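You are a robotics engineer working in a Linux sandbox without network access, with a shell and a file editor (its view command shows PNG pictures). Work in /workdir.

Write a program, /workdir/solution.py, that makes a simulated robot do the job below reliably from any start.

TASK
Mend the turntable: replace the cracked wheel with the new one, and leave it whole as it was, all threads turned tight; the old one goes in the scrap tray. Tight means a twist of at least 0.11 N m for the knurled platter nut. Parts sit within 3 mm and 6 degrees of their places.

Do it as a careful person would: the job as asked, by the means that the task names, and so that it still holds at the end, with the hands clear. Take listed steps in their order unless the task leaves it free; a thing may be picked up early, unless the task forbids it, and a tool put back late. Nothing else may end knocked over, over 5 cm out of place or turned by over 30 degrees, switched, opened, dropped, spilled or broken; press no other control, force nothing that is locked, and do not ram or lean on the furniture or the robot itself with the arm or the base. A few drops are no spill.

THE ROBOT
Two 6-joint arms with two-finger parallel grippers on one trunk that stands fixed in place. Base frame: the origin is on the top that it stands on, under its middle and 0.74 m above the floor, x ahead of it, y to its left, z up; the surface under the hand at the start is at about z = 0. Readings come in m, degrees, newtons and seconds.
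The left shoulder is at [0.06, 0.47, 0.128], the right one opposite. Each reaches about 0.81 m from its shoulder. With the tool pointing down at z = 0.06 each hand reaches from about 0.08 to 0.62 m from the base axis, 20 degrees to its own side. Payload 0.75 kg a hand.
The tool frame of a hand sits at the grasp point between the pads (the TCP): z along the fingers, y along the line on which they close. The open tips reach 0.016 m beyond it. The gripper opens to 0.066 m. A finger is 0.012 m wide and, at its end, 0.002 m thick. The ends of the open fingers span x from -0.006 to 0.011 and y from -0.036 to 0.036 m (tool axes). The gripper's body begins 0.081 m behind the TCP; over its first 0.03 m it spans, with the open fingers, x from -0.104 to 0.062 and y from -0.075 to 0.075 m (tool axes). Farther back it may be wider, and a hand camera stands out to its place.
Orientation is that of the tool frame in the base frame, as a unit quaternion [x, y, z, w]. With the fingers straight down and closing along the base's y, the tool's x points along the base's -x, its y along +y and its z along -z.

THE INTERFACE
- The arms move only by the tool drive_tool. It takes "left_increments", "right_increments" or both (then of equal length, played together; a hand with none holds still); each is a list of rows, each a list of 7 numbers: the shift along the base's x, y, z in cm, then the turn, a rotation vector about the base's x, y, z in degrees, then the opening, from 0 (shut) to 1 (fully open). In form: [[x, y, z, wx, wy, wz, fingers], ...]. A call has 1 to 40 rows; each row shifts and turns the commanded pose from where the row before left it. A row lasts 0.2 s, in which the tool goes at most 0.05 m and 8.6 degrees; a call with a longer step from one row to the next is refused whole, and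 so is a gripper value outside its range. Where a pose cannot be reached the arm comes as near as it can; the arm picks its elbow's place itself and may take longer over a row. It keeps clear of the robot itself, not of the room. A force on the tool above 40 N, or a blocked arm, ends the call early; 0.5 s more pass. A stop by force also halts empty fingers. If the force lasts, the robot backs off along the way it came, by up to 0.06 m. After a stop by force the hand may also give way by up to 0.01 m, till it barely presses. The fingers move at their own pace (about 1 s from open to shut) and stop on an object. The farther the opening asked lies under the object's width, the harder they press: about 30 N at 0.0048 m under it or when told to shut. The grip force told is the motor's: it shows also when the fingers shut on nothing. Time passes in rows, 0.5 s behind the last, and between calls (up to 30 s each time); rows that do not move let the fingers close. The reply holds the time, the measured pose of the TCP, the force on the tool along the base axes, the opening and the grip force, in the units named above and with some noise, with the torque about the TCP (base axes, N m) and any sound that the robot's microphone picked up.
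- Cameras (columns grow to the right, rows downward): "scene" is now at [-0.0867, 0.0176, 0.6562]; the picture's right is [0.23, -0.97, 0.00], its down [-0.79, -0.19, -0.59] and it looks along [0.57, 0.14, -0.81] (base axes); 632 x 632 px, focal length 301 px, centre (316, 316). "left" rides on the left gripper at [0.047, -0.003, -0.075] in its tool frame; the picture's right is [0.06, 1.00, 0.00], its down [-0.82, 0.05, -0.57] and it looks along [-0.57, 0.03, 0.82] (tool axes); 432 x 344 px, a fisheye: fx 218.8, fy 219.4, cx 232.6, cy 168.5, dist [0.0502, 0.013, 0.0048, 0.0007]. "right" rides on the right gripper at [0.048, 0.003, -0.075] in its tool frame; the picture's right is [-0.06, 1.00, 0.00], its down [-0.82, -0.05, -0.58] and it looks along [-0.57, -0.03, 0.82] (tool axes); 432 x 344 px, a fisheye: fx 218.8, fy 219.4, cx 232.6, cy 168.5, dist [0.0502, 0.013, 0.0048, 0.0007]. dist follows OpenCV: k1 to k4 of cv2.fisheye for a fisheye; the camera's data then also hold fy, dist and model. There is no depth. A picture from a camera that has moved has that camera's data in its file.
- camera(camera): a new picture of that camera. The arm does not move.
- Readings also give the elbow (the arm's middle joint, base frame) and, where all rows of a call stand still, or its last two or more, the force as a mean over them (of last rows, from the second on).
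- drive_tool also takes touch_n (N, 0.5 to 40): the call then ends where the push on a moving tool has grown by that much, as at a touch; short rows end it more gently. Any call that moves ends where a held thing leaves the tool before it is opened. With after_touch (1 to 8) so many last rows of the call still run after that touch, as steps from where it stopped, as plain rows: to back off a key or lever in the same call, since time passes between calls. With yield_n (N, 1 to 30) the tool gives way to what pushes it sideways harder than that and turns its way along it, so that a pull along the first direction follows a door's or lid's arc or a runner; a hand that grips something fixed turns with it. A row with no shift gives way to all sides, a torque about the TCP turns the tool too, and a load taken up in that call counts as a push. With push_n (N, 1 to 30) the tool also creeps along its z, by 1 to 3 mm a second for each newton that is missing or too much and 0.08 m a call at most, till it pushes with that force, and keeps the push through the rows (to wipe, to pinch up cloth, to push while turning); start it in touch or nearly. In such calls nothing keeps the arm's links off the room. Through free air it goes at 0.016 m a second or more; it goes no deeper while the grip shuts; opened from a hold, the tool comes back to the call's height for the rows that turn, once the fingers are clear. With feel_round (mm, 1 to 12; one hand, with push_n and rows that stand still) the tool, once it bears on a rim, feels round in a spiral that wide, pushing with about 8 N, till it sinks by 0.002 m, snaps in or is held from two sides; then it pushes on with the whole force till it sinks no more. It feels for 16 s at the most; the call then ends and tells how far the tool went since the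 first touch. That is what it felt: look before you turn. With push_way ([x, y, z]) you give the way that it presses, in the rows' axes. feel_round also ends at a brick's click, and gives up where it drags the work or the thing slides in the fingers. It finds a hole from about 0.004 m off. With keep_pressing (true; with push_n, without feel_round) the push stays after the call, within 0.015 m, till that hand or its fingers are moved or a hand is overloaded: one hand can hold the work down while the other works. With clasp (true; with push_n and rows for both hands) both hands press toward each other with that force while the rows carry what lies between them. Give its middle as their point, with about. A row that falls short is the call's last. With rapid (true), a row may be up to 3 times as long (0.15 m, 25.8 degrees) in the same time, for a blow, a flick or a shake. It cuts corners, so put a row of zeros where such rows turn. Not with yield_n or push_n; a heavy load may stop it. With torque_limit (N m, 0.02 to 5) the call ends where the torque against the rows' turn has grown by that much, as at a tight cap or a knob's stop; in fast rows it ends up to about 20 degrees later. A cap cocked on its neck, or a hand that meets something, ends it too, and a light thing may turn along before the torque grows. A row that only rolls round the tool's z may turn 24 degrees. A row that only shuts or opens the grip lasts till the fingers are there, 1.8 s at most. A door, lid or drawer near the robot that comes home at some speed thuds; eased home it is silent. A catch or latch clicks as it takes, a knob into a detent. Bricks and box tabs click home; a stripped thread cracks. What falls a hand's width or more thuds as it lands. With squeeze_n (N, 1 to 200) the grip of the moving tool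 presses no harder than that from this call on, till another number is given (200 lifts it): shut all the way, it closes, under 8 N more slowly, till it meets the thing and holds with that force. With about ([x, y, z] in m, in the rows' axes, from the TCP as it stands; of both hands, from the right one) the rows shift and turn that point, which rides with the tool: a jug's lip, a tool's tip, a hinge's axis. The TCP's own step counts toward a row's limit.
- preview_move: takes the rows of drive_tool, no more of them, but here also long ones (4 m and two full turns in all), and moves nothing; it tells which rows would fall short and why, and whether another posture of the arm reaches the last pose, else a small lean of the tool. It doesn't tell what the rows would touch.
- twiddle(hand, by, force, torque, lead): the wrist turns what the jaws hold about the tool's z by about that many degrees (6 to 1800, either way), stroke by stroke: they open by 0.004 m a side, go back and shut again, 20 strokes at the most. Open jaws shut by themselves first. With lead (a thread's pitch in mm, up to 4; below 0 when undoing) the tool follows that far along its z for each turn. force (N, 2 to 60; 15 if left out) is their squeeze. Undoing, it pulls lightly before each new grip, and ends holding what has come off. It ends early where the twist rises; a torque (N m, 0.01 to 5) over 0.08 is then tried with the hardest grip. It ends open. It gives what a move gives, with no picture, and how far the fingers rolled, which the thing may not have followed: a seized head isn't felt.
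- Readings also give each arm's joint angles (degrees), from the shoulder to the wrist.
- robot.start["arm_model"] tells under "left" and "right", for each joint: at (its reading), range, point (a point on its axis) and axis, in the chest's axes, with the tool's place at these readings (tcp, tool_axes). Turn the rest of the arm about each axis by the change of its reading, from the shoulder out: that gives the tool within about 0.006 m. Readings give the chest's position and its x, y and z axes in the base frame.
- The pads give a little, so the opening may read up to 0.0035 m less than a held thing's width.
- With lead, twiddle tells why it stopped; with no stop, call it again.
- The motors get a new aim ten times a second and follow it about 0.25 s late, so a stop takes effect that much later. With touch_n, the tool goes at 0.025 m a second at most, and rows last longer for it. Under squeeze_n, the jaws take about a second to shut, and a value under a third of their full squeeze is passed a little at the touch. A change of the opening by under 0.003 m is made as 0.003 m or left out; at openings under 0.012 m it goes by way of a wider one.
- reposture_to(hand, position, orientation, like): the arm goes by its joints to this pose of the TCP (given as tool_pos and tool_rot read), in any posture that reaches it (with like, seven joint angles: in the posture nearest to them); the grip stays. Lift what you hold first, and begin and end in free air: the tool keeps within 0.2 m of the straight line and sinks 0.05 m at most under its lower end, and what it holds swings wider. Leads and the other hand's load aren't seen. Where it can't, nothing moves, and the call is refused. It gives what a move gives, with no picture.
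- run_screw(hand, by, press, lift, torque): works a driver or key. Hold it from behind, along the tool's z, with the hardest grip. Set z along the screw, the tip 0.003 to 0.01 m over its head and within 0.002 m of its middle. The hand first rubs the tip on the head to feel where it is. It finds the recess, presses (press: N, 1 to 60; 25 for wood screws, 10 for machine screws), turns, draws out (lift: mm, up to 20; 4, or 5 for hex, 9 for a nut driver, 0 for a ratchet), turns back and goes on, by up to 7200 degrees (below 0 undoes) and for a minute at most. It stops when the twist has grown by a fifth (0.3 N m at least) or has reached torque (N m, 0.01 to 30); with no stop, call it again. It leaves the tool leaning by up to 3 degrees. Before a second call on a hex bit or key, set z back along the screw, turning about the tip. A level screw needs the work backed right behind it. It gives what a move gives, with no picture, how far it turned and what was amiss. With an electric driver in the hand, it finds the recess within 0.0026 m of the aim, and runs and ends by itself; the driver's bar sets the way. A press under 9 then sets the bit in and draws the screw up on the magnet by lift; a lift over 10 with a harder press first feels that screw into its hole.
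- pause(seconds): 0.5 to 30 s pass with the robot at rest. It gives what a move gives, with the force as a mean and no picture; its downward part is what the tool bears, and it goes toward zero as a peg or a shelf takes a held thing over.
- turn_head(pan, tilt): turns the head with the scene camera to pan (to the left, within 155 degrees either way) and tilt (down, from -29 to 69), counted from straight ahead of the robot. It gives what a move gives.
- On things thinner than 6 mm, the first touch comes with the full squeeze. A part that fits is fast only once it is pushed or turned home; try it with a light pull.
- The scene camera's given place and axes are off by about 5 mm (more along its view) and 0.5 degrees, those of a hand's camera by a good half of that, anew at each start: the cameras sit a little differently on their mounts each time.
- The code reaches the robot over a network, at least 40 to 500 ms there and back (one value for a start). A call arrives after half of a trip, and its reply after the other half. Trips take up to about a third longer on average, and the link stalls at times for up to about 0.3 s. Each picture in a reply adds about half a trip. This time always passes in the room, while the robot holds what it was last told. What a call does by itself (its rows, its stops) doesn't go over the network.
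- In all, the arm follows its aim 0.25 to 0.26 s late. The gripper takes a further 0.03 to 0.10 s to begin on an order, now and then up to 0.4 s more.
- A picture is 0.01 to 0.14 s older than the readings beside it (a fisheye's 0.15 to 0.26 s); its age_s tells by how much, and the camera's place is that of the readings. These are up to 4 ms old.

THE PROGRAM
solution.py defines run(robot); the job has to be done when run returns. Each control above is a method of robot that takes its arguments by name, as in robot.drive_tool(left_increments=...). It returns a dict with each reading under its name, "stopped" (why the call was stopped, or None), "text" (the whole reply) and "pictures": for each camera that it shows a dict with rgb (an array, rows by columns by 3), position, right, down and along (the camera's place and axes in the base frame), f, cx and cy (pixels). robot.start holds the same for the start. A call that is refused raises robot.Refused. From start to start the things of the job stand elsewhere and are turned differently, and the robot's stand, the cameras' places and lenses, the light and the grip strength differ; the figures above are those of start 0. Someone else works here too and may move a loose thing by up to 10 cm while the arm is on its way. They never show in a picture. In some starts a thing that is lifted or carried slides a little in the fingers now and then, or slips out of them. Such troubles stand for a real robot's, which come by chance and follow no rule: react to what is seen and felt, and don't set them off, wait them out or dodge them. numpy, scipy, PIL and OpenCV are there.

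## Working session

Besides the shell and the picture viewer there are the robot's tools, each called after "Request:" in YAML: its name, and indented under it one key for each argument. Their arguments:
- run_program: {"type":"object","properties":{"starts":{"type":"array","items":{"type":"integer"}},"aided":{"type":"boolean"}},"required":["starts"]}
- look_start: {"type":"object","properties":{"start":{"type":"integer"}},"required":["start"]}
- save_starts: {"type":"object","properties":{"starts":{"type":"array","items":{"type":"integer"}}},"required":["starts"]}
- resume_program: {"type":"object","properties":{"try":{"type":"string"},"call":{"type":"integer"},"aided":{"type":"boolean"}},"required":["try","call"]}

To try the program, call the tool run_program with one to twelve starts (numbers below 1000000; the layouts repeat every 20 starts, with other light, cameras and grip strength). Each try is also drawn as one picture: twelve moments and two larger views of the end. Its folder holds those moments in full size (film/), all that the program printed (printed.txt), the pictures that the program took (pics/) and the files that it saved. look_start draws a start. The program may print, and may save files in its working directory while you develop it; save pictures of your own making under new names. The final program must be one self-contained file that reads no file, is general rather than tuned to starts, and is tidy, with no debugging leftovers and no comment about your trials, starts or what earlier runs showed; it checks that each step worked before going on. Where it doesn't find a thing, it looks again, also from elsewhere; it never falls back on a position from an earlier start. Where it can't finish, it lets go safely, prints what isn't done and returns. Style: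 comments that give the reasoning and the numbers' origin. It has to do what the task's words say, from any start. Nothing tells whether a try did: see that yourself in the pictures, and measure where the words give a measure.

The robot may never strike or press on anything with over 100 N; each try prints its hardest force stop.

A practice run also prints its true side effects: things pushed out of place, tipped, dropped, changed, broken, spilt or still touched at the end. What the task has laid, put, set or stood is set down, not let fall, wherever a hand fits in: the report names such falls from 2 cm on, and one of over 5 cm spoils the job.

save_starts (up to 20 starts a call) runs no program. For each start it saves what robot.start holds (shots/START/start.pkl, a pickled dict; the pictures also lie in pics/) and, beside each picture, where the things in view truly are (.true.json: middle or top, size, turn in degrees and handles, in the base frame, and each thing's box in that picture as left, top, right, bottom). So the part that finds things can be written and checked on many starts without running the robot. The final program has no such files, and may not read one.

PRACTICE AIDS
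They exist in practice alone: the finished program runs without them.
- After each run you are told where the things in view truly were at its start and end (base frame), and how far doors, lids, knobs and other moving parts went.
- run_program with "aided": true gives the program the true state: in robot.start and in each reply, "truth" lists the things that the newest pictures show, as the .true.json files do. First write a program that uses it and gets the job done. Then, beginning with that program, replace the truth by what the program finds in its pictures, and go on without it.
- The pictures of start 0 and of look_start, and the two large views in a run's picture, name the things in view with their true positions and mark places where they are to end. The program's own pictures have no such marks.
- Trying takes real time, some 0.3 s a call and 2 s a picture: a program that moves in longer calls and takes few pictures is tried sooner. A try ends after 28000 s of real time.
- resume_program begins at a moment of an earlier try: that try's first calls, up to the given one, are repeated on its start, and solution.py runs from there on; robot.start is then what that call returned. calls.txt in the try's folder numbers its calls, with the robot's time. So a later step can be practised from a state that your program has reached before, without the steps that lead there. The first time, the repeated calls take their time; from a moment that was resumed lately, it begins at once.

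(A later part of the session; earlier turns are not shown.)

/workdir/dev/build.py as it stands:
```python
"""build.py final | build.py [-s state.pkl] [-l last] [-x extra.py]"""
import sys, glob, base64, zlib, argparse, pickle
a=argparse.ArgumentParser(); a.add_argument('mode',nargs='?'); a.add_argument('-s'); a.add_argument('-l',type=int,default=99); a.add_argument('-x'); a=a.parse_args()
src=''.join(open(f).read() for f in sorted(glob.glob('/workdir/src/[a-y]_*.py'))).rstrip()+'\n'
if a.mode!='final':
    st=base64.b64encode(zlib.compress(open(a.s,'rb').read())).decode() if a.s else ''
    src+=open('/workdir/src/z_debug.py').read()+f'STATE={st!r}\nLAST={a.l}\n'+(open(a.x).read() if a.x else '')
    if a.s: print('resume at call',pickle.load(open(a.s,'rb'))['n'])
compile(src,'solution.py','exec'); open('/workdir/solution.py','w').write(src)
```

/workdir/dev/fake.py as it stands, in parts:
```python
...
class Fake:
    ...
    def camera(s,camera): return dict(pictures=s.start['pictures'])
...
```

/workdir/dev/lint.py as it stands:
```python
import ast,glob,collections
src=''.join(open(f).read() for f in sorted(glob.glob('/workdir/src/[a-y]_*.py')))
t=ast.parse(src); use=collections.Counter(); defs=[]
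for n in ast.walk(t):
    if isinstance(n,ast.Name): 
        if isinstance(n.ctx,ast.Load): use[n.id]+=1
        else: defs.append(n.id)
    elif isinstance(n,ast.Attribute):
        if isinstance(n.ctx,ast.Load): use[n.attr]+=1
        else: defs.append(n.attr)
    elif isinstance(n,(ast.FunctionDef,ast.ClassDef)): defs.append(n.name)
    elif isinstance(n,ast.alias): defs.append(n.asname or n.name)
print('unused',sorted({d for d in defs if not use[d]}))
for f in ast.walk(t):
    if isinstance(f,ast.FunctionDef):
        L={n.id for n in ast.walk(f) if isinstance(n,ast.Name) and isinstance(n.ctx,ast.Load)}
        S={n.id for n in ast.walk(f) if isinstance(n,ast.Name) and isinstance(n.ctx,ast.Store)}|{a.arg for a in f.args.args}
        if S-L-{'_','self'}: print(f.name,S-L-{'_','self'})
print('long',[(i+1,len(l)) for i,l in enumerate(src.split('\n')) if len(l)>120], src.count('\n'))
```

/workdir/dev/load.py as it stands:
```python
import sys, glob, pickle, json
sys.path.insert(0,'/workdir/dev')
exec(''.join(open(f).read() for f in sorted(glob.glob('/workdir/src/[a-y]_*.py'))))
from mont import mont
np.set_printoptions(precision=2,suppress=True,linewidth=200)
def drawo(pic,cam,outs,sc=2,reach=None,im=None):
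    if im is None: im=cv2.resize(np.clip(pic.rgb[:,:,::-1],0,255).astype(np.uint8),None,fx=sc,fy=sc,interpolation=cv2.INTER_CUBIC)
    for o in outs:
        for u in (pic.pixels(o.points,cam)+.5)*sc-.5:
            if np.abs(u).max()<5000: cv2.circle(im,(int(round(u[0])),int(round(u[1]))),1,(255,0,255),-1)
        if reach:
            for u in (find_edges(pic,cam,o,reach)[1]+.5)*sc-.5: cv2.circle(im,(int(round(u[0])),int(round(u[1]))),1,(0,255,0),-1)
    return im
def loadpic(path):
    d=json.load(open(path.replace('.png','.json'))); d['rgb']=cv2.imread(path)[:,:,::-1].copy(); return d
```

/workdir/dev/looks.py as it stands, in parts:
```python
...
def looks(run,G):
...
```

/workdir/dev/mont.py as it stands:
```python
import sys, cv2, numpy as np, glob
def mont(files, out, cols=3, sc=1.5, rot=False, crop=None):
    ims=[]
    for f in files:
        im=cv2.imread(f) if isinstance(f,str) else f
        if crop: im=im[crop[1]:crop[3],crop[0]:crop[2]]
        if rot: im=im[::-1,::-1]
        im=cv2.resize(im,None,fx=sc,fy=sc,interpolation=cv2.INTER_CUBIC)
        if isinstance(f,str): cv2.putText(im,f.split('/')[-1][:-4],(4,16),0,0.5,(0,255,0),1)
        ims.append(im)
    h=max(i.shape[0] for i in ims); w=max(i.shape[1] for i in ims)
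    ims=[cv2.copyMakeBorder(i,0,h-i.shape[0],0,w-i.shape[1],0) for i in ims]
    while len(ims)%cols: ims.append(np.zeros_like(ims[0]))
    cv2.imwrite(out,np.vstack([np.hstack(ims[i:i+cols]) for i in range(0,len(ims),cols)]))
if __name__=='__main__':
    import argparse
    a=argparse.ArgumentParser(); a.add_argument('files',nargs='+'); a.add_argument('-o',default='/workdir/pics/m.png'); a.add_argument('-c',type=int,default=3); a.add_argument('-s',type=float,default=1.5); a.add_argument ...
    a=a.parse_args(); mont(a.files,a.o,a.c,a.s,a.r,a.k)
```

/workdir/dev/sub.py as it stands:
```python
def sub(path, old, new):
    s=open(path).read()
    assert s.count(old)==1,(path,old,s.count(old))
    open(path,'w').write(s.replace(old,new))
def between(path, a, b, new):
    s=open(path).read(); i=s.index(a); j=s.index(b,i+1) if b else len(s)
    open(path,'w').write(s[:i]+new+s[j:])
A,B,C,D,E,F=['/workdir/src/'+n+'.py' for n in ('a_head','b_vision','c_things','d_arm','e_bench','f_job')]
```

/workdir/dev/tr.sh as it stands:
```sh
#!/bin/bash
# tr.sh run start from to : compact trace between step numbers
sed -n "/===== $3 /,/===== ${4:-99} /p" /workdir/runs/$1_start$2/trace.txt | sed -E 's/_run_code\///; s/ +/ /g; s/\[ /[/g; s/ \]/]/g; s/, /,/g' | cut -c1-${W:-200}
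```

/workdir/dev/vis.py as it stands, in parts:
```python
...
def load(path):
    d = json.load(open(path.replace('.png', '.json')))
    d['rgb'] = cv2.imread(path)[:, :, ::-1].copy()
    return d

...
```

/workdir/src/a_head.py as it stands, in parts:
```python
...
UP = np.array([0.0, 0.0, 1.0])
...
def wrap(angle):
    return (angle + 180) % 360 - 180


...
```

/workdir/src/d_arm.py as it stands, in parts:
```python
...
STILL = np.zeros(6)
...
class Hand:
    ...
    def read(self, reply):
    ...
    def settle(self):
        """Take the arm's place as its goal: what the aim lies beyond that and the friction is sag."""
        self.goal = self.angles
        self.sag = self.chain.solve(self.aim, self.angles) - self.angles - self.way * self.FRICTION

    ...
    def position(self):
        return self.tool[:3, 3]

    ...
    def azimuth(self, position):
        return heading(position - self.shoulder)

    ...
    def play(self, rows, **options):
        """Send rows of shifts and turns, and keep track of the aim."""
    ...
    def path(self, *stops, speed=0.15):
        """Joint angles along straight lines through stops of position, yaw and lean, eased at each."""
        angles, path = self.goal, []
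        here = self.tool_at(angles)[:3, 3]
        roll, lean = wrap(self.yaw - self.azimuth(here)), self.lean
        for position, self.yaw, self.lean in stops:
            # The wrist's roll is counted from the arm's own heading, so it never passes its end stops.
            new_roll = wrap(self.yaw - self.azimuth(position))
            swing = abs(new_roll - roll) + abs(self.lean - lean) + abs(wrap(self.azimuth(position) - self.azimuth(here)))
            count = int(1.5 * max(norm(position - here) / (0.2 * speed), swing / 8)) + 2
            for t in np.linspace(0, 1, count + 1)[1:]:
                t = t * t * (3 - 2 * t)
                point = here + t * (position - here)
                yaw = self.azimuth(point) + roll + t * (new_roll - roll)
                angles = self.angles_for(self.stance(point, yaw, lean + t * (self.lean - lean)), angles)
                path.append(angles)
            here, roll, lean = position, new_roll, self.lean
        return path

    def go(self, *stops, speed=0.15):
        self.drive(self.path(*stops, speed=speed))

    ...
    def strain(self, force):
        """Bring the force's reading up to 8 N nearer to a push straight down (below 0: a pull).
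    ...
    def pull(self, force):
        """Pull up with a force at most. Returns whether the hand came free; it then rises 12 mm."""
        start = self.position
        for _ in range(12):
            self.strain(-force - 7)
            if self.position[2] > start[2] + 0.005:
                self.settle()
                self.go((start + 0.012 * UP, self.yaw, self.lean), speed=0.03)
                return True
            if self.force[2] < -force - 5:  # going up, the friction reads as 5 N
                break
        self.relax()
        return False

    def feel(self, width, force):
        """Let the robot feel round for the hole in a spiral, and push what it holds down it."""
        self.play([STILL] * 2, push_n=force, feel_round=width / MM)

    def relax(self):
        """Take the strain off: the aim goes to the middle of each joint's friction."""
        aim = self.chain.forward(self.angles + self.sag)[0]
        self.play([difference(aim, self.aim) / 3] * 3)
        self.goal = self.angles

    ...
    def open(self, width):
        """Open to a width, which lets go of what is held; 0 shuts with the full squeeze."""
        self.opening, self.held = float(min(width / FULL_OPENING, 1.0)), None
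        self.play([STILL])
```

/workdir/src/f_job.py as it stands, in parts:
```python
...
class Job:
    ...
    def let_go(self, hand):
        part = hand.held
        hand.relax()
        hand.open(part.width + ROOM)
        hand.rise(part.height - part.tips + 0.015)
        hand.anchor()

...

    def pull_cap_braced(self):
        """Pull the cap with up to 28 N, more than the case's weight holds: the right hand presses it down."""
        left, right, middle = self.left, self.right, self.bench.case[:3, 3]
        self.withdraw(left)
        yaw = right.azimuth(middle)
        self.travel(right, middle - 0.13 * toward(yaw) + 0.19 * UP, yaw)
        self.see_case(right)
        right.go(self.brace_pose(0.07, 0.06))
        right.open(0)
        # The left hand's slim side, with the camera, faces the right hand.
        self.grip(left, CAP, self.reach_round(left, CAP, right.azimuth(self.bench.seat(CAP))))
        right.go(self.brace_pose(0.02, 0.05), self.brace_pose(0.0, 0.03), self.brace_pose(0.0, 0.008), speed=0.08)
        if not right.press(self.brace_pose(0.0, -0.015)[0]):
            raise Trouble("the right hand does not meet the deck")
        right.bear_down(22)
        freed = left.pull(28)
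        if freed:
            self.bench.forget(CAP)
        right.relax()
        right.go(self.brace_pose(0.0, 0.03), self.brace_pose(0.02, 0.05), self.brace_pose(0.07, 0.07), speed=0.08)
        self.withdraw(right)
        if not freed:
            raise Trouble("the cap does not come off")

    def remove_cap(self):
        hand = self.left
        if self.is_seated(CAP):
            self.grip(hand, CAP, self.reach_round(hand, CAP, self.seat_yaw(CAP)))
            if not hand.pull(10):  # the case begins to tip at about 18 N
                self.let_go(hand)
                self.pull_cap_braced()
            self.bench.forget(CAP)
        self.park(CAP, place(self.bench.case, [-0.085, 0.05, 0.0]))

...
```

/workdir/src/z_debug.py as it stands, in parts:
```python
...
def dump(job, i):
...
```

```bash
cd /workdir && python3 - <<'E'
import sys; sys.path.insert(0,'dev')
from sub import *
sub(D,'''            swing = abs(new_roll - roll) + abs(self.lean - lean) + abs(wrap(self.azimuth(position) - self.azimuth(here)))
''','''            sweep = wrap(self.azimuth(position) - self.azimuth(here))
            swing = abs(new_roll - roll) + abs(self.lean - lean) + abs(sweep)
''')
E
python3 dev/lint.py; python3 dev/build.py final; rm -rf src_v4; cp -r src src_v4
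```

```text
unused ['_', '__init__', 'run']
deck_outlines {'eye'}
tray_outlines {'eye'}
long [] 1623
```

Request:
run_program:
  starts: [6002,6103,6205,6306,6408,6511,6613,6717,6800,6909,7012,7115]

```text
start 6002: the program ran to its end; ended at 964 s after 582 calls; force stops 0; side effects: none; picture: runs/022_start6002/film.png
truly, at the start (base frame, m): turntable case middle [0.258, 0.226, 0.057], turned -87.0 degrees; new wheel middle [0.194, -0.049, 0.004], turned 106.0 degrees; platter middle [0.257, 0.252, 0.084], turned -87.0 degrees; knurled platter nut middle [0.257, 0.252, 0.113], turned -87.0 degrees; scrap tray top [0.359, -0.007, 0.004], turned 55.0 degrees; service leaflet middle [0.579, 0.154, 0.133], turned -83.0 degrees
truly, at the end (base frame, m): turntable case middle [0.258, 0.226, 0.057], turned -87.0 degrees; platter middle [0.257, 0.252, 0.084], turned -88.0 degrees; knurled platter nut middle [0.257, 0.252, 0.113], turned 68.0 degrees; cracked wheel middle [0.361, -0.003, 0.008], turned -142.0 degrees; scrap tray top [0.359, -0.006, 0.004], turned 55.0 degrees; service leaflet middle [0.579, 0.154, 0.133], turned -83.0 degrees
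The nut is tight; the wrist read 0.21 N m.
The turntable is mended, and the cracked wheel lies in the tray.

start 6103: the program ran to its end; ended at 741 s after 551 calls; force stops 0; side effects: none; picture: runs/022_start6103/film.png
truly, at the start (base frame, m): turntable case middle [0.389, 0.087, 0.057], turned -84.0 degrees; new wheel middle [0.175, -0.154, 0.004], turned 60.0 degrees; platter middle [0.387, 0.113, 0.084], turned -84.0 degrees; knurled platter nut middle [0.387, 0.113, 0.113], turned -84.0 degrees; scrap tray top [0.356, -0.166, 0.004], turned -31.0 degrees; scrap tray middle [0.356, -0.166, 0.011], turned -31.0 degrees; service leaflet middle [0.662, 0.109, 0.133], turned -86.0 degrees
truly, at the end (base frame, m): turntable case middle [0.388, 0.089, 0.057], turned -83.0 degrees; platter middle [0.385, 0.114, 0.084], turned -84.0 degrees; knurled platter nut middle [0.385, 0.114, 0.113], turned 6.0 degrees; cracked wheel middle [0.354, -0.166, 0.008], turned -36.0 degrees; scrap tray top [0.356, -0.166, 0.004], turned -31.0 degrees; scrap tray middle [0.356, -0.166, 0.011], turned -31.0 degrees
The nut is tight; the wrist read 0.20 N m.
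The turntable is mended, and the cracked wheel lies in the tray.

start 6205: the program ran to its end; ended at 882 s after 615 calls; force stops 0; side effects: none; picture: runs/022_start6205/film.png
truly, at the start (base frame, m): turntable case middle [0.26, 0.121, 0.057], turned -85.0 degrees; new wheel middle [0.261, -0.193, 0.004], turned -26.0 degrees; platter middle [0.257, 0.147, 0.084], turned -85.0 degrees; knurled platter nut middle [0.257, 0.147, 0.113], turned -85.0 degrees; scrap tray top [0.431, -0.101, 0.004], turned -90.0 degrees; scrap tray middle [0.431, -0.101, 0.011], turned -90.0 degrees; service leaflet middle [0.651, 0.155, 0.133], turned -82.0 degrees
truly, at the end (base frame, m): turntable case middle [0.259, 0.121, 0.057], turned -84.0 degrees; platter middle [0.256, 0.147, 0.084], turned -83.0 degrees; knurled platter nut middle [0.256, 0.147, 0.113], turned -6.0 degrees; cracked wheel middle [0.429, -0.1, 0.008], turned 107.0 degrees; scrap tray top [0.431, -0.101, 0.004], turned -90.0 degrees; scrap tray middle [0.431, -0.101, 0.011], turned -90.0 degrees
Trouble in fit_platter: the platter has slipped out of the fingers
The nut is tight; the wrist read 0.20 N m.
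The turntable is mended, and the cracked wheel lies in the tray.

start 6306: the program ran to its end; ended at 912 s after 551 calls; force stops 0; side effects: none; picture: runs/022_start6306/film.png
truly, at the start (base frame, m): turntable case middle [0.295, 0.064, 0.057], turned -94.0 degrees; new wheel middle [0.162, -0.175, 0.004], turned 48.0 degrees; platter middle [0.297, 0.09, 0.084], turned -94.0 degrees; knurled platter nut middle [0.297, 0.09, 0.113], turned -94.0 degrees; scrap tray top [0.325, -0.198, 0.004], turned -64.0 degrees; scrap tray middle [0.325, -0.198, 0.011], turned -64.0 degrees; service leaflet middle [0.602, -0.11, 0.133], turned -90.0 degrees
truly, at the end (base frame, m): turntable case middle [0.295, 0.064, 0.057], turned -94.0 degrees; platter middle [0.297, 0.09, 0.084], turned -92.0 degrees; knurled platter nut middle [0.297, 0.09, 0.113], turned -27.0 degrees; cracked wheel middle [0.326, -0.198, 0.008], turned -40.0 degrees; scrap tray top [0.325, -0.198, 0.004], turned -64.0 degrees; scrap tray middle [0.325, -0.198, 0.011], turned -64.0 degrees
The nut is tight; the wrist read 0.22 N m.
The turntable is mended, and the cracked wheel lies in the tray.

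start 6408: the program ran to its end; ended at 861 s after 604 calls; force stops 0; side effects: none; picture: runs/022_start6408/film.png
truly, at the start (base frame, m): turntable case middle [0.27, 0.054, 0.057], turned -142.0 degrees; new wheel middle [0.262, -0.293, 0.004], turned -149.0 degrees; platter middle [0.291, 0.07, 0.084], turned -142.0 degrees; knurled platter nut middle [0.291, 0.07, 0.113], turned -142.0 degrees; scrap tray top [0.378, -0.281, 0.004], turned -71.0 degrees; scrap tray middle [0.378, -0.281, 0.011], turned -71.0 degrees; service leaflet middle [0.591, 0.052, 0.133], turned -92.0 degrees
truly, at the end (base frame, m): turntable case middle [0.271, 0.054, 0.057], turned -143.0 degrees; platter middle [0.292, 0.07, 0.084], turned -138.0 degrees; knurled platter nut middle [0.292, 0.07, 0.113], turned -54.0 degrees; cracked wheel middle [0.375, -0.274, 0.008], turned -84.0 degrees; scrap tray top [0.376, -0.278, 0.004], turned -71.0 degrees; scrap tray middle [0.376, -0.278, 0.011], turned -71.0 degrees
The nut is tight; the wrist read 0.21 N m.
The turntable is mended, and the cracked wheel lies in the tray.

start 6511: the program ran to its end; ended at 760 s after 549 calls; force stops 0; side effects: none; picture: runs/022_start6511/film.png
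truly, at the start (base frame, m): turntable case middle [0.386, 0.093, 0.057], turned -87.0 degrees; new wheel middle [0.33, -0.13, 0.004], turned 149.0 degrees; platter middle [0.385, 0.119, 0.084], turned -87.0 degrees; knurled platter nut middle [0.385, 0.119, 0.113], turned -87.0 degrees; scrap tray top [0.184, -0.067, 0.004], turned 0.0 degrees; scrap tray middle [0.184, -0.067, 0.011], turned 0.0 degrees; service leaflet middle [0.644, -0.043, 0.133], turned -87.0 degrees
truly, at the end (base frame, m): turntable case middle [0.386, 0.093, 0.057], turned -87.0 degrees; platter middle [0.385, 0.119, 0.084], turned -90.0 degrees; knurled platter nut middle [0.385, 0.119, 0.113], turned -28.0 degrees; cracked wheel middle [0.184, -0.067, 0.008], turned 1.0 degrees; scrap tray top [0.184, -0.066, 0.004], turned 0.0 degrees
Trouble in fit_wheel: the new wheel is not where it was
The nut is tight; the wrist read 0.22 N m.
The turntable is mended, and the cracked wheel lies in the tray.

start 6613: the program ran to its end; ended at 904 s after 605 calls; force stops 0; side effects: none; picture: runs/022_start6613/film.png
truly, at the start (base frame, m): turntable case middle [0.281, 0.156, 0.057], turned -156.0 degrees; new wheel middle [0.306, -0.066, 0.004], turned 123.0 degrees; platter middle [0.305, 0.166, 0.084], turned -156.0 degrees; knurled platter nut middle [0.305, 0.166, 0.113], turned -156.0 degrees; scrap tray top [0.339, -0.203, 0.004], turned -120.0 degrees; scrap tray middle [0.339, -0.203, 0.011], turned -120.0 degrees; service leaflet middle [0.596, 0.045, 0.133], turned -99.0 degrees
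truly, at the end (base frame, m): turntable case middle [0.281, 0.156, 0.057], turned -156.0 degrees; platter middle [0.305, 0.166, 0.084], turned -156.0 degrees; knurled platter nut middle [0.305, 0.167, 0.113], turned -82.0 degrees; cracked wheel middle [0.337, -0.202, 0.008], turned -126.0 degrees; scrap tray top [0.339, -0.203, 0.004], turned -120.0 degrees; scrap tray middle [0.339, -0.203, 0.011], turned -120.0 degrees
The nut is tight; the wrist read 0.21 N m.
The turntable is mended, and the cracked wheel lies in the tray.

start 6717: the program ran to its end; ended at 835 s after 572 calls; force stops 0; side effects: none; picture: runs/022_start6717/film.png
truly, at the start (base frame, m): turntable case middle [0.263, 0.265, 0.057], turned -75.0 degrees; new wheel middle [0.403, -0.009, 0.004], turned -168.0 degrees; platter middle [0.257, 0.29, 0.084], turned -75.0 degrees; knurled platter nut middle [0.257, 0.29, 0.113], turned -75.0 degrees; scrap tray top [0.281, -0.121, 0.004], turned -77.0 degrees; service leaflet middle [0.562, 0.21, 0.133], turned -85.0 degrees; scrap tray middle [0.281, -0.121, 0.011], turned -77.0 degrees
truly, at the end (base frame, m): turntable case middle [0.263, 0.265, 0.057], turned -75.0 degrees; platter middle [0.256, 0.29, 0.084], turned -76.0 degrees; knurled platter nut middle [0.257, 0.29, 0.113], turned -29.0 degrees; cracked wheel middle [0.278, -0.118, 0.008], turned -35.0 degrees; scrap tray top [0.281, -0.121, 0.004], turned -77.0 degrees; service leaflet middle [0.562, 0.21, 0.133], turned -85.0 degrees; scrap tray middle [0.281, -0.121, 0.011], turned -77.0 degrees
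The nut is tight; the wrist read 0.21 N m.
The turntable is mended, and the cracked wheel lies in the tray.

start 6800: the program ran to its end; ended at 928 s after 587 calls; force stops 0; side effects: none; picture: runs/022_start6800/film.png
truly, at the start (base frame, m): turntable case middle [0.259, 0.189, 0.057], turned -43.0 degrees; new wheel middle [0.234, -0.153, 0.004], turned 145.0 degrees; platter middle [0.24, 0.206, 0.084], turned -43.0 degrees; knurled platter nut middle [0.24, 0.206, 0.113], turned -43.0 degrees; scrap tray top [0.419, -0.113, 0.004], turned -56.0 degrees; scrap tray middle [0.419, -0.113, 0.011], turned -56.0 degrees
truly, at the end (base frame, m): turntable case middle [0.259, 0.189, 0.057], turned -43.0 degrees; platter middle [0.239, 0.207, 0.084], turned -43.0 degrees; knurled platter nut middle [0.24, 0.207, 0.113], turned -1.0 degrees; cracked wheel middle [0.416, -0.116, 0.008], turned -56.0 degrees; scrap tray top [0.42, -0.112, 0.004], turned -56.0 degrees
The nut is tight; the wrist read 0.22 N m.
The turntable is mended, and the cracked wheel lies in the tray.

start 6909: the program ran to its end; ended at 951 s after 562 calls; force stops 0; side effects: none; picture: runs/022_start6909/film.png
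truly, at the start (base frame, m): turntable case middle [0.343, 0.222, 0.057], turned -79.0 degrees; new wheel middle [0.321, 0.017, 0.004], turned -163.0 degrees; platter middle [0.338, 0.248, 0.084], turned -79.0 degrees; knurled platter nut middle [0.338, 0.248, 0.113], turned -79.0 degrees; scrap tray top [0.439, -0.084, 0.004], turned -99.0 degrees; service leaflet middle [0.602, 0.214, 0.133], turned -92.0 degrees; scrap tray middle [0.439, -0.084, 0.011], turned -99.0 degrees
truly, at the end (base frame, m): turntable case middle [0.343, 0.222, 0.057], turned -79.0 degrees; platter middle [0.338, 0.247, 0.084], turned -82.0 degrees; knurled platter nut middle [0.338, 0.248, 0.113], turned 20.0 degrees; cracked wheel middle [0.44, -0.082, 0.008], turned -71.0 degrees; scrap tray top [0.439, -0.084, 0.004], turned -99.0 degrees; service leaflet middle [0.602, 0.214, 0.133], turned -92.0 degrees
The nut is tight; the wrist read 0.20 N m.
The turntable is mended, and the cracked wheel lies in the tray.

start 7012: the program ran to its end; ended at 853 s after 438 calls; force stops 1, the hardest at 40 N; side effects: none; picture: runs/022_start7012/film.png
truly, at the start (base frame, m): turntable case middle [0.274, 0.234, 0.057], turned -123.0 degrees; new wheel middle [0.145, -0.079, 0.004], turned 171.0 degrees; platter middle [0.288, 0.256, 0.084], turned -123.0 degrees; knurled platter nut middle [0.288, 0.256, 0.113], turned -123.0 degrees; scrap tray top [0.27, -0.024, 0.004], turned -11.0 degrees; service leaflet middle [0.587, 0.222, 0.133], turned -94.0 degrees
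truly, at the end (base frame, m): turntable case middle [0.274, 0.234, 0.057], turned -124.0 degrees; new wheel middle [0.27, 0.312, 0.065], turned 86.0 degrees; platter middle [0.336, 0.582, 0.022], turned -57.0 degrees; wheel cap middle [0.313, 0.461, 0.005], turned 108.0 degrees; knurled platter nut middle [0.353, 0.453, 0.007], turned 175.0 degrees; cracked wheel middle [0.27, -0.022, 0.008], turned -18.0 degrees; scrap tray top [0.27, -0.024, 0.004], turned -11.0 degrees; service leaflet middle [0.587, 0.222, 0.133], turned -94.0 degrees
Trouble in remove_cap: the left hand has met something on its way down
Trouble in remove_cap: the fingers missed the cap
Trouble in fit_cap: the cap does not go on its pin
Trouble in fit_cap: the cap does not go on its pin
Trouble in fit_cap: stopped in row 4 (left hand): the force on the tool passed its limit at 40 N (the readings are from after the stop); the commanded pose is now the measured one
Trouble in fit_cap: the cap does not go on its pin
Not done: fit cap, fit platter, start nut, tighten nut, stand clear

start 7115: the program ran to its end; ended at 728 s after 479 calls; force stops 0; side effects: none; picture: runs/022_start7115/film.png
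truly, at the start (base frame, m): turntable case middle [0.252, 0.259, 0.057], turned -126.0 degrees; new wheel middle [0.349, 0.059, 0.004], turned 92.0 degrees; platter middle [0.267, 0.28, 0.084], turned -126.0 degrees; knurled platter nut middle [0.267, 0.28, 0.113], turned -126.0 degrees; scrap tray top [0.181, -0.021, 0.004], turned -24.0 degrees; service leaflet middle [0.58, 0.194, 0.133], turned -83.0 degrees
truly, at the end (base frame, m): turntable case middle [0.252, 0.259, 0.057], turned -125.0 degrees; platter middle [0.267, 0.281, 0.084], turned -118.0 degrees; knurled platter nut middle [0.267, 0.28, 0.113], turned -76.0 degrees; cracked wheel middle [0.182, -0.02, 0.008], turned -8.0 degrees; scrap tray top [0.181, -0.021, 0.004], turned -24.0 degrees; service leaflet middle [0.58, 0.194, 0.133], turned -83.0 degrees
The nut is tight; the wrist read 0.20 N m.
The turntable is mended, and the cracked wheel lies in the tray.
```

```bash
cd /workdir && ls runs/022_start7012 runs/022_start7012/film | tr '\n' ' '; echo; grep -n "camera\|reposture" runs/022_start7012/calls.txt | awk '{printf "%s:%s:%s ", $1,$2,substr($4,1,3)}' | sed -E 's/[0-9]+:([0-9]+:[0-9.]+)/\1/g'; echo; ls runs/022_start7012/pics/*.png | xargs -n1 basename | tr '\n' ' '
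```

```text
runs/022_start7012: calls.txt film film.png pics printed.txt solution.py  runs/022_start7012/film: 00_0s.png 01_34s.png 02_69s.png 03_112s.png 04_164s.png 05_247s.png 06_350s.png 07_445s.png 08_579s.png 09_696s.png 10_757s.png 11_853s.png 
4:6.7:cam 5:9.3:rep 7:11.2:cam 9:13.2:cam 11:15.4:cam 12:16.8:rep 14:18.9:cam 16:21.1:cam 18:23.1:cam 21:29.2:cam 25:35.3:cam 28:40.0:cam 63:121.1:cam 67:135.6:cam 78:151.8:rep 82:160.8:cam 84:164.2:cam 88:171.9:cam 92:184.2:cam 102:199.2:rep 107:214.6:cam 110:219.1:cam 121:236.7:rep 127:259.1:cam 133:275.0:cam 137:281.1:cam 144:296.8:rep 146:305.9:rep 147:306.4:cam 152:321.4:cam 155:326.1:cam 158:330.1:cam 165:340.9:rep 168:353.0:rep 169:353.4:cam 170:354.9:cam 174:362.4:cam 178:374.0:cam 181:378.6:cam 183:381.1:cam 187:386.4:cam 190:396.7:cam 203:415.3:rep 207:426.8:cam 209:430.1:cam 213:436.0:cam 217:449.4:cam 220:454.1:cam 230:469.0:rep 231:469.4:cam 236:478.2:cam 240:484.2:cam 243:487.8:cam 249:496.6:cam 253:511.6:cam 256:515.3:cam 273:539.4:rep 277:550.9:cam 280:555.3:cam 285:562.4:cam 288:573.2:cam 291:576.8:cam 314:614.2:rep 317:626.2:rep 318:626.7:cam 319:628.3:cam 323:641.1:cam 325:643.6:cam 350:683.7:rep 353:695.5:rep 354:696.0:cam 355:697.5:cam 359:710.2:cam 362:714.1:cam 382:744.1:rep 385:756.2:rep 386:756.6:cam 387:758.1:cam 391:770.8:cam 393:773.3:cam 415:807.6:rep 418:819.9:rep 419:820.4:cam 424:830.7:cam 437:849.3:rep 
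000_left.png 000_right.png 000_scene.png 005_scene.png 008_left.png 011_left.png 013_left.png 017_right.png 019_right.png 021_right.png 025_left.png 030_left.png 034_left.png 083_left.png 088_left.png 106_left.png 109_left.png 113_left.png 118_left.png 135_left.png 138_left.png 158_right.png 165_left.png 170_left.png 181_scene.png 186_left.png 190_left.png 193_left.png 205_scene.png 206_scene.png 210_left.png 214_left.png 218_left.png 220_left.png 224_left.png 228_left.png 246_left.png 248_left.png 252_left.png 257_left.png 260_left.png 272_left.png 277_left.png 281_left.png 284_left.png 291_left.png 295_left.png 298_left.png 321_left.png 324_left.png 329_left.png 332_left.png 335_left.png 364_scene.png 365_left.png 369_left.png 371_left.png 402_scene.png 403_left.png 407_left.png 410_left.png 435_scene.png 436_left.png 440_left.png 442_left.png 469_scene.png 474_left.png 
```

View /workdir/runs/022_start7012/film.png

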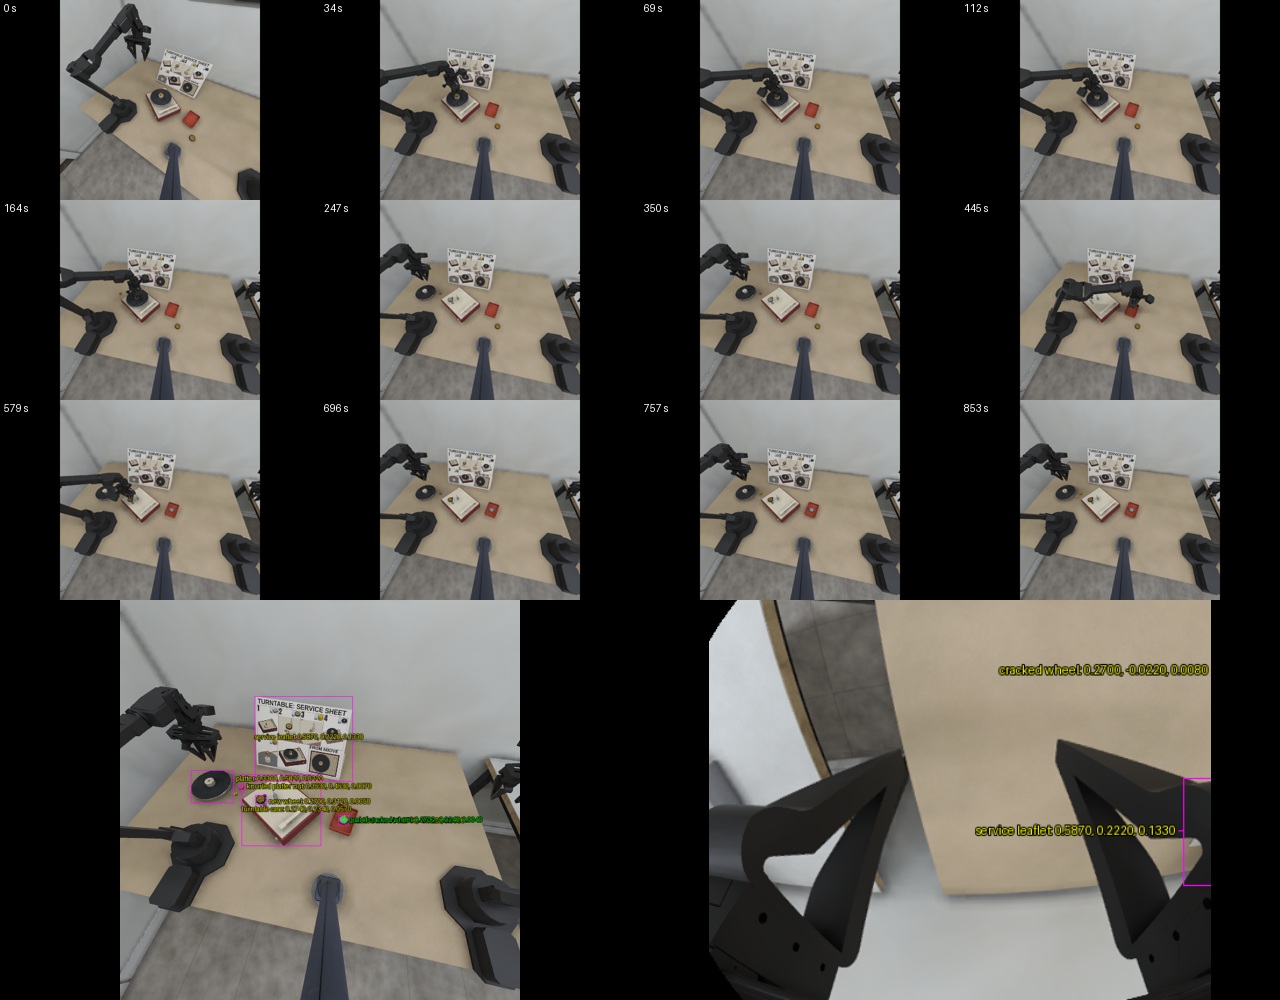

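```bash
cd /workdir/runs/022_start7012/pics && python3 /workdir/dev/mont.py 135_left.png 138_left.png 158_right.png 165_left.png 170_left.png 186_left.png 190_left.png 193_left.png 210_left.png 214_left.png 220_left.png 224_left.png -c 4 -s 1.25 -k 100 60 360 300
```

```text
(no output)
```

View /workdir/pics/m.png

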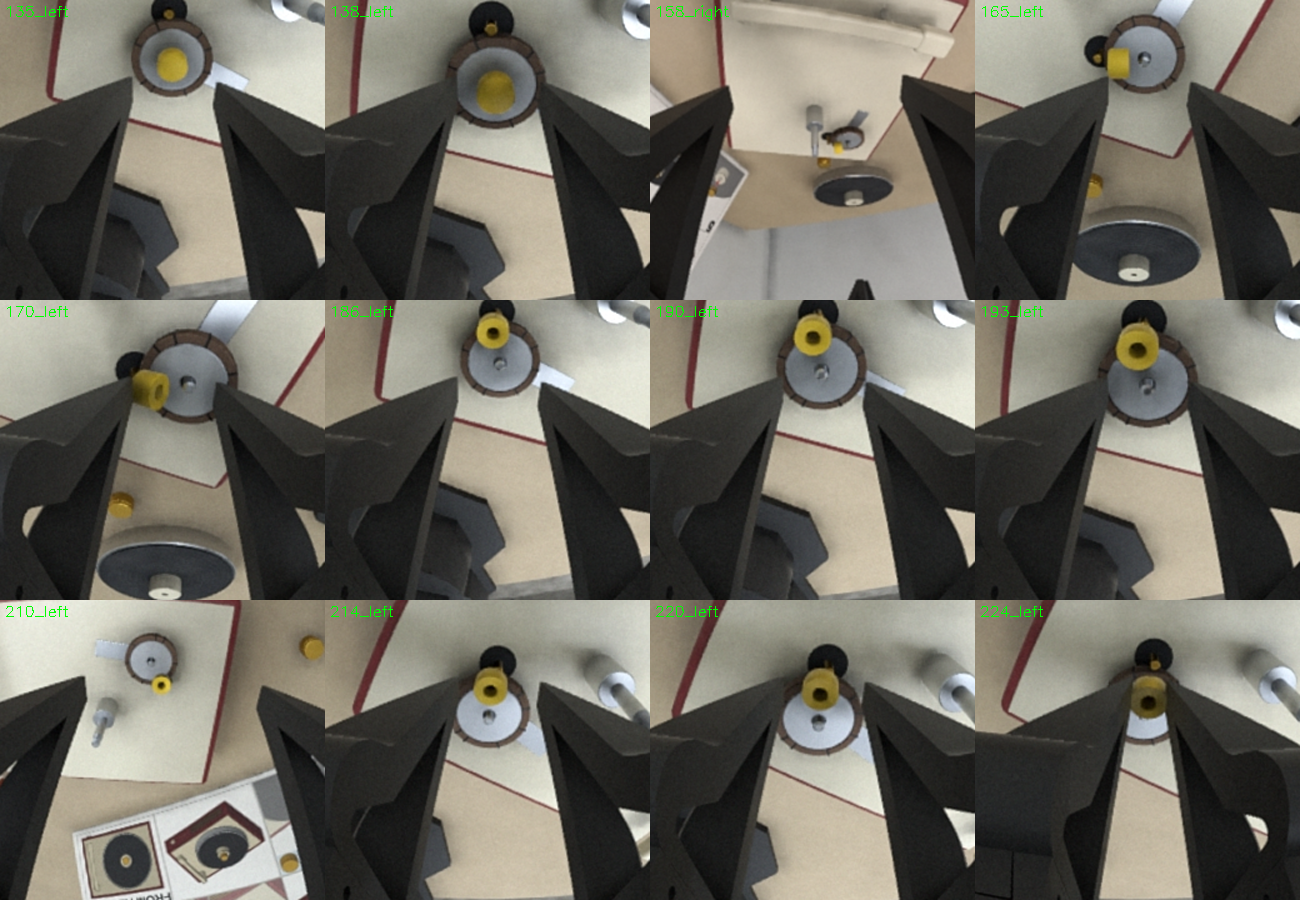

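```bash
cd /workdir && sed -n 108,124p runs/022_start7012/calls.txt | tr '\n' ';'; python3 dev/build.py -l 4
```

```text
108 217.3 s drive_tool;109 218.7 s drive_tool;110 219.1 s camera;111 220.9 s drive_tool;112 222.3 s drive_tool;113 223.8 s drive_tool;114 225.5 s drive_tool;115 227.2 s drive_tool;116 229.0 s drive_tool;117 230.6 s drive_tool;118 232.1 s drive_tool;119 233.4 s drive_tool;120 235.6 s drive_tool;121 236.7 s reposture_to;122 245.7 s drive_tool;123 247.4 s drive_tool;124 254.6 s drive_tool;
```

Request:
run_program:
  starts: [7012]
  aided: true

```text
start 7012: the program ran to its end; ended at 262 s after 135 calls; force stops 0; side effects: none; picture: runs/023_start7012/film.png
truly, at the start (base frame, m): turntable case middle [0.274, 0.234, 0.057], turned -123.0 degrees; new wheel middle [0.145, -0.079, 0.004], turned 171.0 degrees; platter middle [0.288, 0.256, 0.084], turned -123.0 degrees; knurled platter nut middle [0.288, 0.256, 0.113], turned -123.0 degrees; scrap tray top [0.27, -0.024, 0.004], turned -11.0 degrees; service leaflet middle [0.587, 0.222, 0.133], turned -94.0 degrees
truly, at the end (base frame, m): turntable case middle [0.274, 0.234, 0.057], turned -123.0 degrees; new wheel middle [0.145, -0.079, 0.004], turned 171.0 degrees; platter middle [0.336, 0.583, 0.022], turned -55.0 degrees; wheel cap middle [0.365, 0.279, 0.063], turned 2.0 degrees; knurled platter nut middle [0.352, 0.453, 0.007], turned 173.0 degrees; cracked wheel middle [0.269, 0.312, 0.065], turned -123.0 degrees; scrap tray top [0.27, -0.024, 0.004], turned -11.0 degrees; service leaflet middle [0.587, 0.222, 0.133], turned -94.0 degrees; scrap tray middle [0.27, -0.024, 0.011], turned -11.0 degrees
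END 135
```

```bash
cd /workdir && W=170 dev/tr.sh 023 7012 3 4 | sed -n 10,30p; cat > solution.py <<'E'
def run(robot):
    print(robot.start['text'][:900])
    r = robot.camera(camera='left')
    print([t for t in r['truth'] if t['name'] == 'wheel cap'])
E
```

```text
 TRUTH cracked wheel (0.269,0.312,0.065) -123.0 0
 fit 170 0.72 moved [1.62 0.99 -0.79] [-0.27 -0.52 0.15]
 case [270.93 236.02] -123.7 tool in case [-63.31 -49.17 121.64] tilt [0.21 0.04] offs [-0. 0.1 0.12 4. 1.33 3.12] shift [8.05 12.1 -0.46]
 part cap [267.07 315.15 69.] in tool [2.12 -0.05 52.64] dz -0.5
 111 221.3 L remove_cap/reach_round/creep n=7 p=[269.6 309.9 92.8] F=[-0.2,-0.3,3.5] Tz=0.07 w=30.0 q6=-162.1 
 creep miss [-0.35 -0.63 0.68]
 112 cam left reach_round/see_part/see_case
 fit 138 0.68 moved [-0.8 1.59 0.25] [-0.77 -0.18 -0.]
 case [270.93 236.02] -123.7 tool in case [-63.35 -48.49 90.73] tilt [-0.2 -0.25] offs [-0. 0.11 0.14 4.11 1.6 3.09] shift [9.27 10.86 -0.41]
 part cap [267.07 315.15 69.] in tool [1.51 0.1 21.73] dz -0.4
 113 223.5 L remove_cap/reach_round/creep n=2 p=[269.1 310.3 89.4] F=[0.0,0.2,3.6] Tz=0.03 w=30.0 q6=-162.0 
 creep miss [-0.09 -0.32 0.16]
 114 225.1 L remove_cap/grip/open n=1 p=[269.2 310.1 89.] F=[-0.6,-0.4,5.4] Tz=0.03 w=12.6 q6=-162.3 
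 115 226.8 L remove_cap/pull/strain n=4 p=[269.2 310.2 89.] F=[-0.1,1.2,-1.7] Tz=0.05 w=12.6 q6=-162.1 
 116 228.5 L remove_cap/pull/strain n=4 p=[269.3 310.2 89.1] F=[-1.0,1.0,-7.1] Tz=0.02 w=12.6 q6=-162.0 
 HEARD 'pop'
 117 230.3 L remove_cap/pull/strain n=4 p=[270.1 310.1 92.8] F=[-4.5,3.3,-6.0] Tz=-0.01 w=12.6 q6=-162.2 ['heard: pop']
 118 232.0 L remove_cap/pull/strain n=4 p=[273.6 307.2 100.5] F=[1.1,-0.3,-5.1] Tz=-0.02 w=12.6 q6=-162.3 
 119 233.7 L remove_cap/pull/go n=4 p=[270.8 310.1 100.8] F=[4.3,-4.4,-1.0] Tz=-0.04 w=12.6 q6=-161.8 
 pull True at [266.83 315.68 98.64] goal [266.83 315.68 98.64]
 120 cam left remove_cap/park/fetch
```

Request:
resume_program:
  try: "runs/022_start7012"
  call: 116
  aided: true

```text
start 7012: the program ran to its end; ended at 230 s after 1 calls; force stops 0; side effects: singles clip is still touched; picture: runs/024_start7012/film.png
truly, at the start (base frame, m): turntable case middle [0.274, 0.234, 0.057], turned -123.0 degrees; new wheel middle [0.145, -0.079, 0.004], turned 171.0 degrees; platter middle [0.288, 0.256, 0.084], turned -123.0 degrees; knurled platter nut middle [0.288, 0.256, 0.113], turned -123.0 degrees; scrap tray top [0.27, -0.024, 0.004], turned -11.0 degrees; service leaflet middle [0.587, 0.222, 0.133], turned -94.0 degrees
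truly, at the end (base frame, m): turntable case middle [0.274, 0.234, 0.057], turned -124.0 degrees; new wheel middle [0.145, -0.079, 0.004], turned 171.0 degrees; platter middle [0.336, 0.582, 0.022], turned -57.0 degrees; wheel cap middle [0.273, 0.31, 0.082], turned -124.0 degrees; knurled platter nut middle [0.353, 0.453, 0.007], turned 175.0 degrees; cracked wheel middle [0.27, 0.312, 0.065], turned -124.0 degrees; scrap tray top [0.27, -0.024, 0.004], turned -11.0 degrees; service leaflet middle [0.587, 0.222, 0.133], turned -94.0 degrees; scrap tray middle [0.27, -0.024, 0.011], turned -11.0 degrees
time: 229.0
left_tool_pos: [0.2694, 0.3099, 0.0887]
left_tool_rot: [0.976, -0.215, 0.033, -0.023]
left_force: [-0.4, -0.5, -19.5]
left_mean force: [-0.98, 0.55, -18.92]
left_torque: [-0.08, -0.12, -0.05]
left_grip_width: 0.0126
left_grip_force: 33.1
left_joint angles: [40.5, -12.4, 0.0, 131.5, -4.8, 58.9, -162.0]
left_elbow: [0.055, 0.474, 0.4339]
right_tool_pos: [0.3081, -0.47, 0.2303]
right_tool_rot: [0.0, 1.0, 0.0, 0.006]
right_force: [1.2, 0.7, 0.0]
right_mean force: [0.78, 0.46, 0.21]
right_torque: [-0.06, -0.13, -0.02]
right_grip_width: 0.0661
right_grip_force: 0.1
right_joint angles: [0.0, -21.5, 0.0, 111.2, 0.0, 89.5, -0.1]
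right_elbow: [0.006, -0.4698, 0.4291]
left joints allow a turn about the tool's z of: [10.0, -330.0]
chest position: [-0.0001, -0.0001, 0.1281]
chest axes: [[1.0, 0.0, -0.0001], [0.0, 1.0, -0.0002], [0.0001, 0.0002, 1.0]]
head pan, tilt: [10.0, 55.9]
[{'name': 'wheel cap', 'centre': [0.272, 0.311, 0.081], 'size': [0.014, 0.014, 0.01], 'yaw': -124.0, 'tilt': 1, 'foot_top_z': [0.076, 0.085]}]
```

```bash
cd /workdir && python3 - <<'E'
import sys; sys.path.insert(0,'dev')
from sub import *
between(D,'''        start = self.position
        for _ in range(12):''','''    def feel(''','''        start = self.position
        for _ in range(12):
            at_limit = self.force[2] < -force - 5  # going up, the friction reads as 5 N
            if at_limit:
                self.play([STILL] * 8)  # a push fit can take a moment to give
            else:
                self.strain(-force - 7)
            if self.position[2] > start[2] + 0.005:
                self.settle()
                self.go((start + 0.012 * UP, self.yaw, self.lean), speed=0.03)
                return True
            if at_limit:
                break
        self.relax()
        return False

''')
sub(F,'''            if not hand.pull(10):  # the case begins to tip at about 18 N
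                self.let_go(hand)
                self.pull_cap_braced()
''','''            if not self.pull_cap(10):  # the case begins to tip at about 18 N
                self.let_go(hand)
                self.pull_cap_braced()
''')
sub(F,'''        freed = left.pull(28)
''','''        freed = self.pull_cap(28)
''')
sub(F,'''    def pull_cap_braced(self):
''','''    def pull_cap(self, force):
        """Returns whether the cap came off. If it pops just as the pull ends, a light one lifts it."""
        self.left.sounds = ""
        return self.left.pull(force) or ("pop" in self.left.sounds and self.left.pull(5))

    def pull_cap_braced(self):
''')
E
cat > dev/lie.py <<'E'
exec(open('/workdir/dev/load.py').read())
from looks import looks
import re,os
def collect():
    out=[]
    for run in sorted(os.listdir('/workdir/runs')):
        if run[:3] not in ('018','019','020','021') or not os.path.exists(f'/workdir/runs/{run}/looks.pkl'): continue
        L=looks(run,globals()); n=None; tilt={'cap':0,'nut':0}; dz0=0
        for l in open(f'/workdir/runs/{run}/trace.txt'):
            m=re.match(r'\s*(\d+) cam',l)
            if m: n=int(m[1])
            m=re.match(r'\s+TRUTH .* (cap|nut) \(.*\) (\S+) (\S+)',l)
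            if m: tilt[m[1]]=(float(m[3]),float(m[2]))
            m=re.match(r'\s+part (cap|nut) \[([^\]]*)\] in tool \[([^\]]*)\]',l)
            if m and n in L:
                s=np.array(m[2].split(),float)/1000; t=np.array(m[3].split(),float)
                if s[2]<0.06 and t[2]<70:
                    p=L[n]['pic']; out.append(dict(run=run,n=n,name=m[1],spot=s,tool=t,tilt=tilt[m[1]],pic=dict(p.__dict__),mount=L[n]['mount']))
    for o in out: o['pic']['rgb']=o['pic']['rgb'].astype(np.float16); o['pic']['clear']=o['pic']['clear'].astype(np.uint8)
    pickle.dump(out,open('/tmp/lie.pkl','wb')); print(len(out))
if __name__=='__main__': collect()
E
python3 dev/lie.py; python3 - <<'E'
import pickle,numpy as np
s=pickle.load(open('/workdir/shots/0/start.pkl','rb')); print(s['arm_model']['left']['range'])
E
```

```text
211
[[-175.0, 175.0], [-104.0, 70.0], [0.0, 0.0], [2.0, 178.0], [-175.0, 175.0], [-105.0, 126.0], [-175.0, 175.0]]
```

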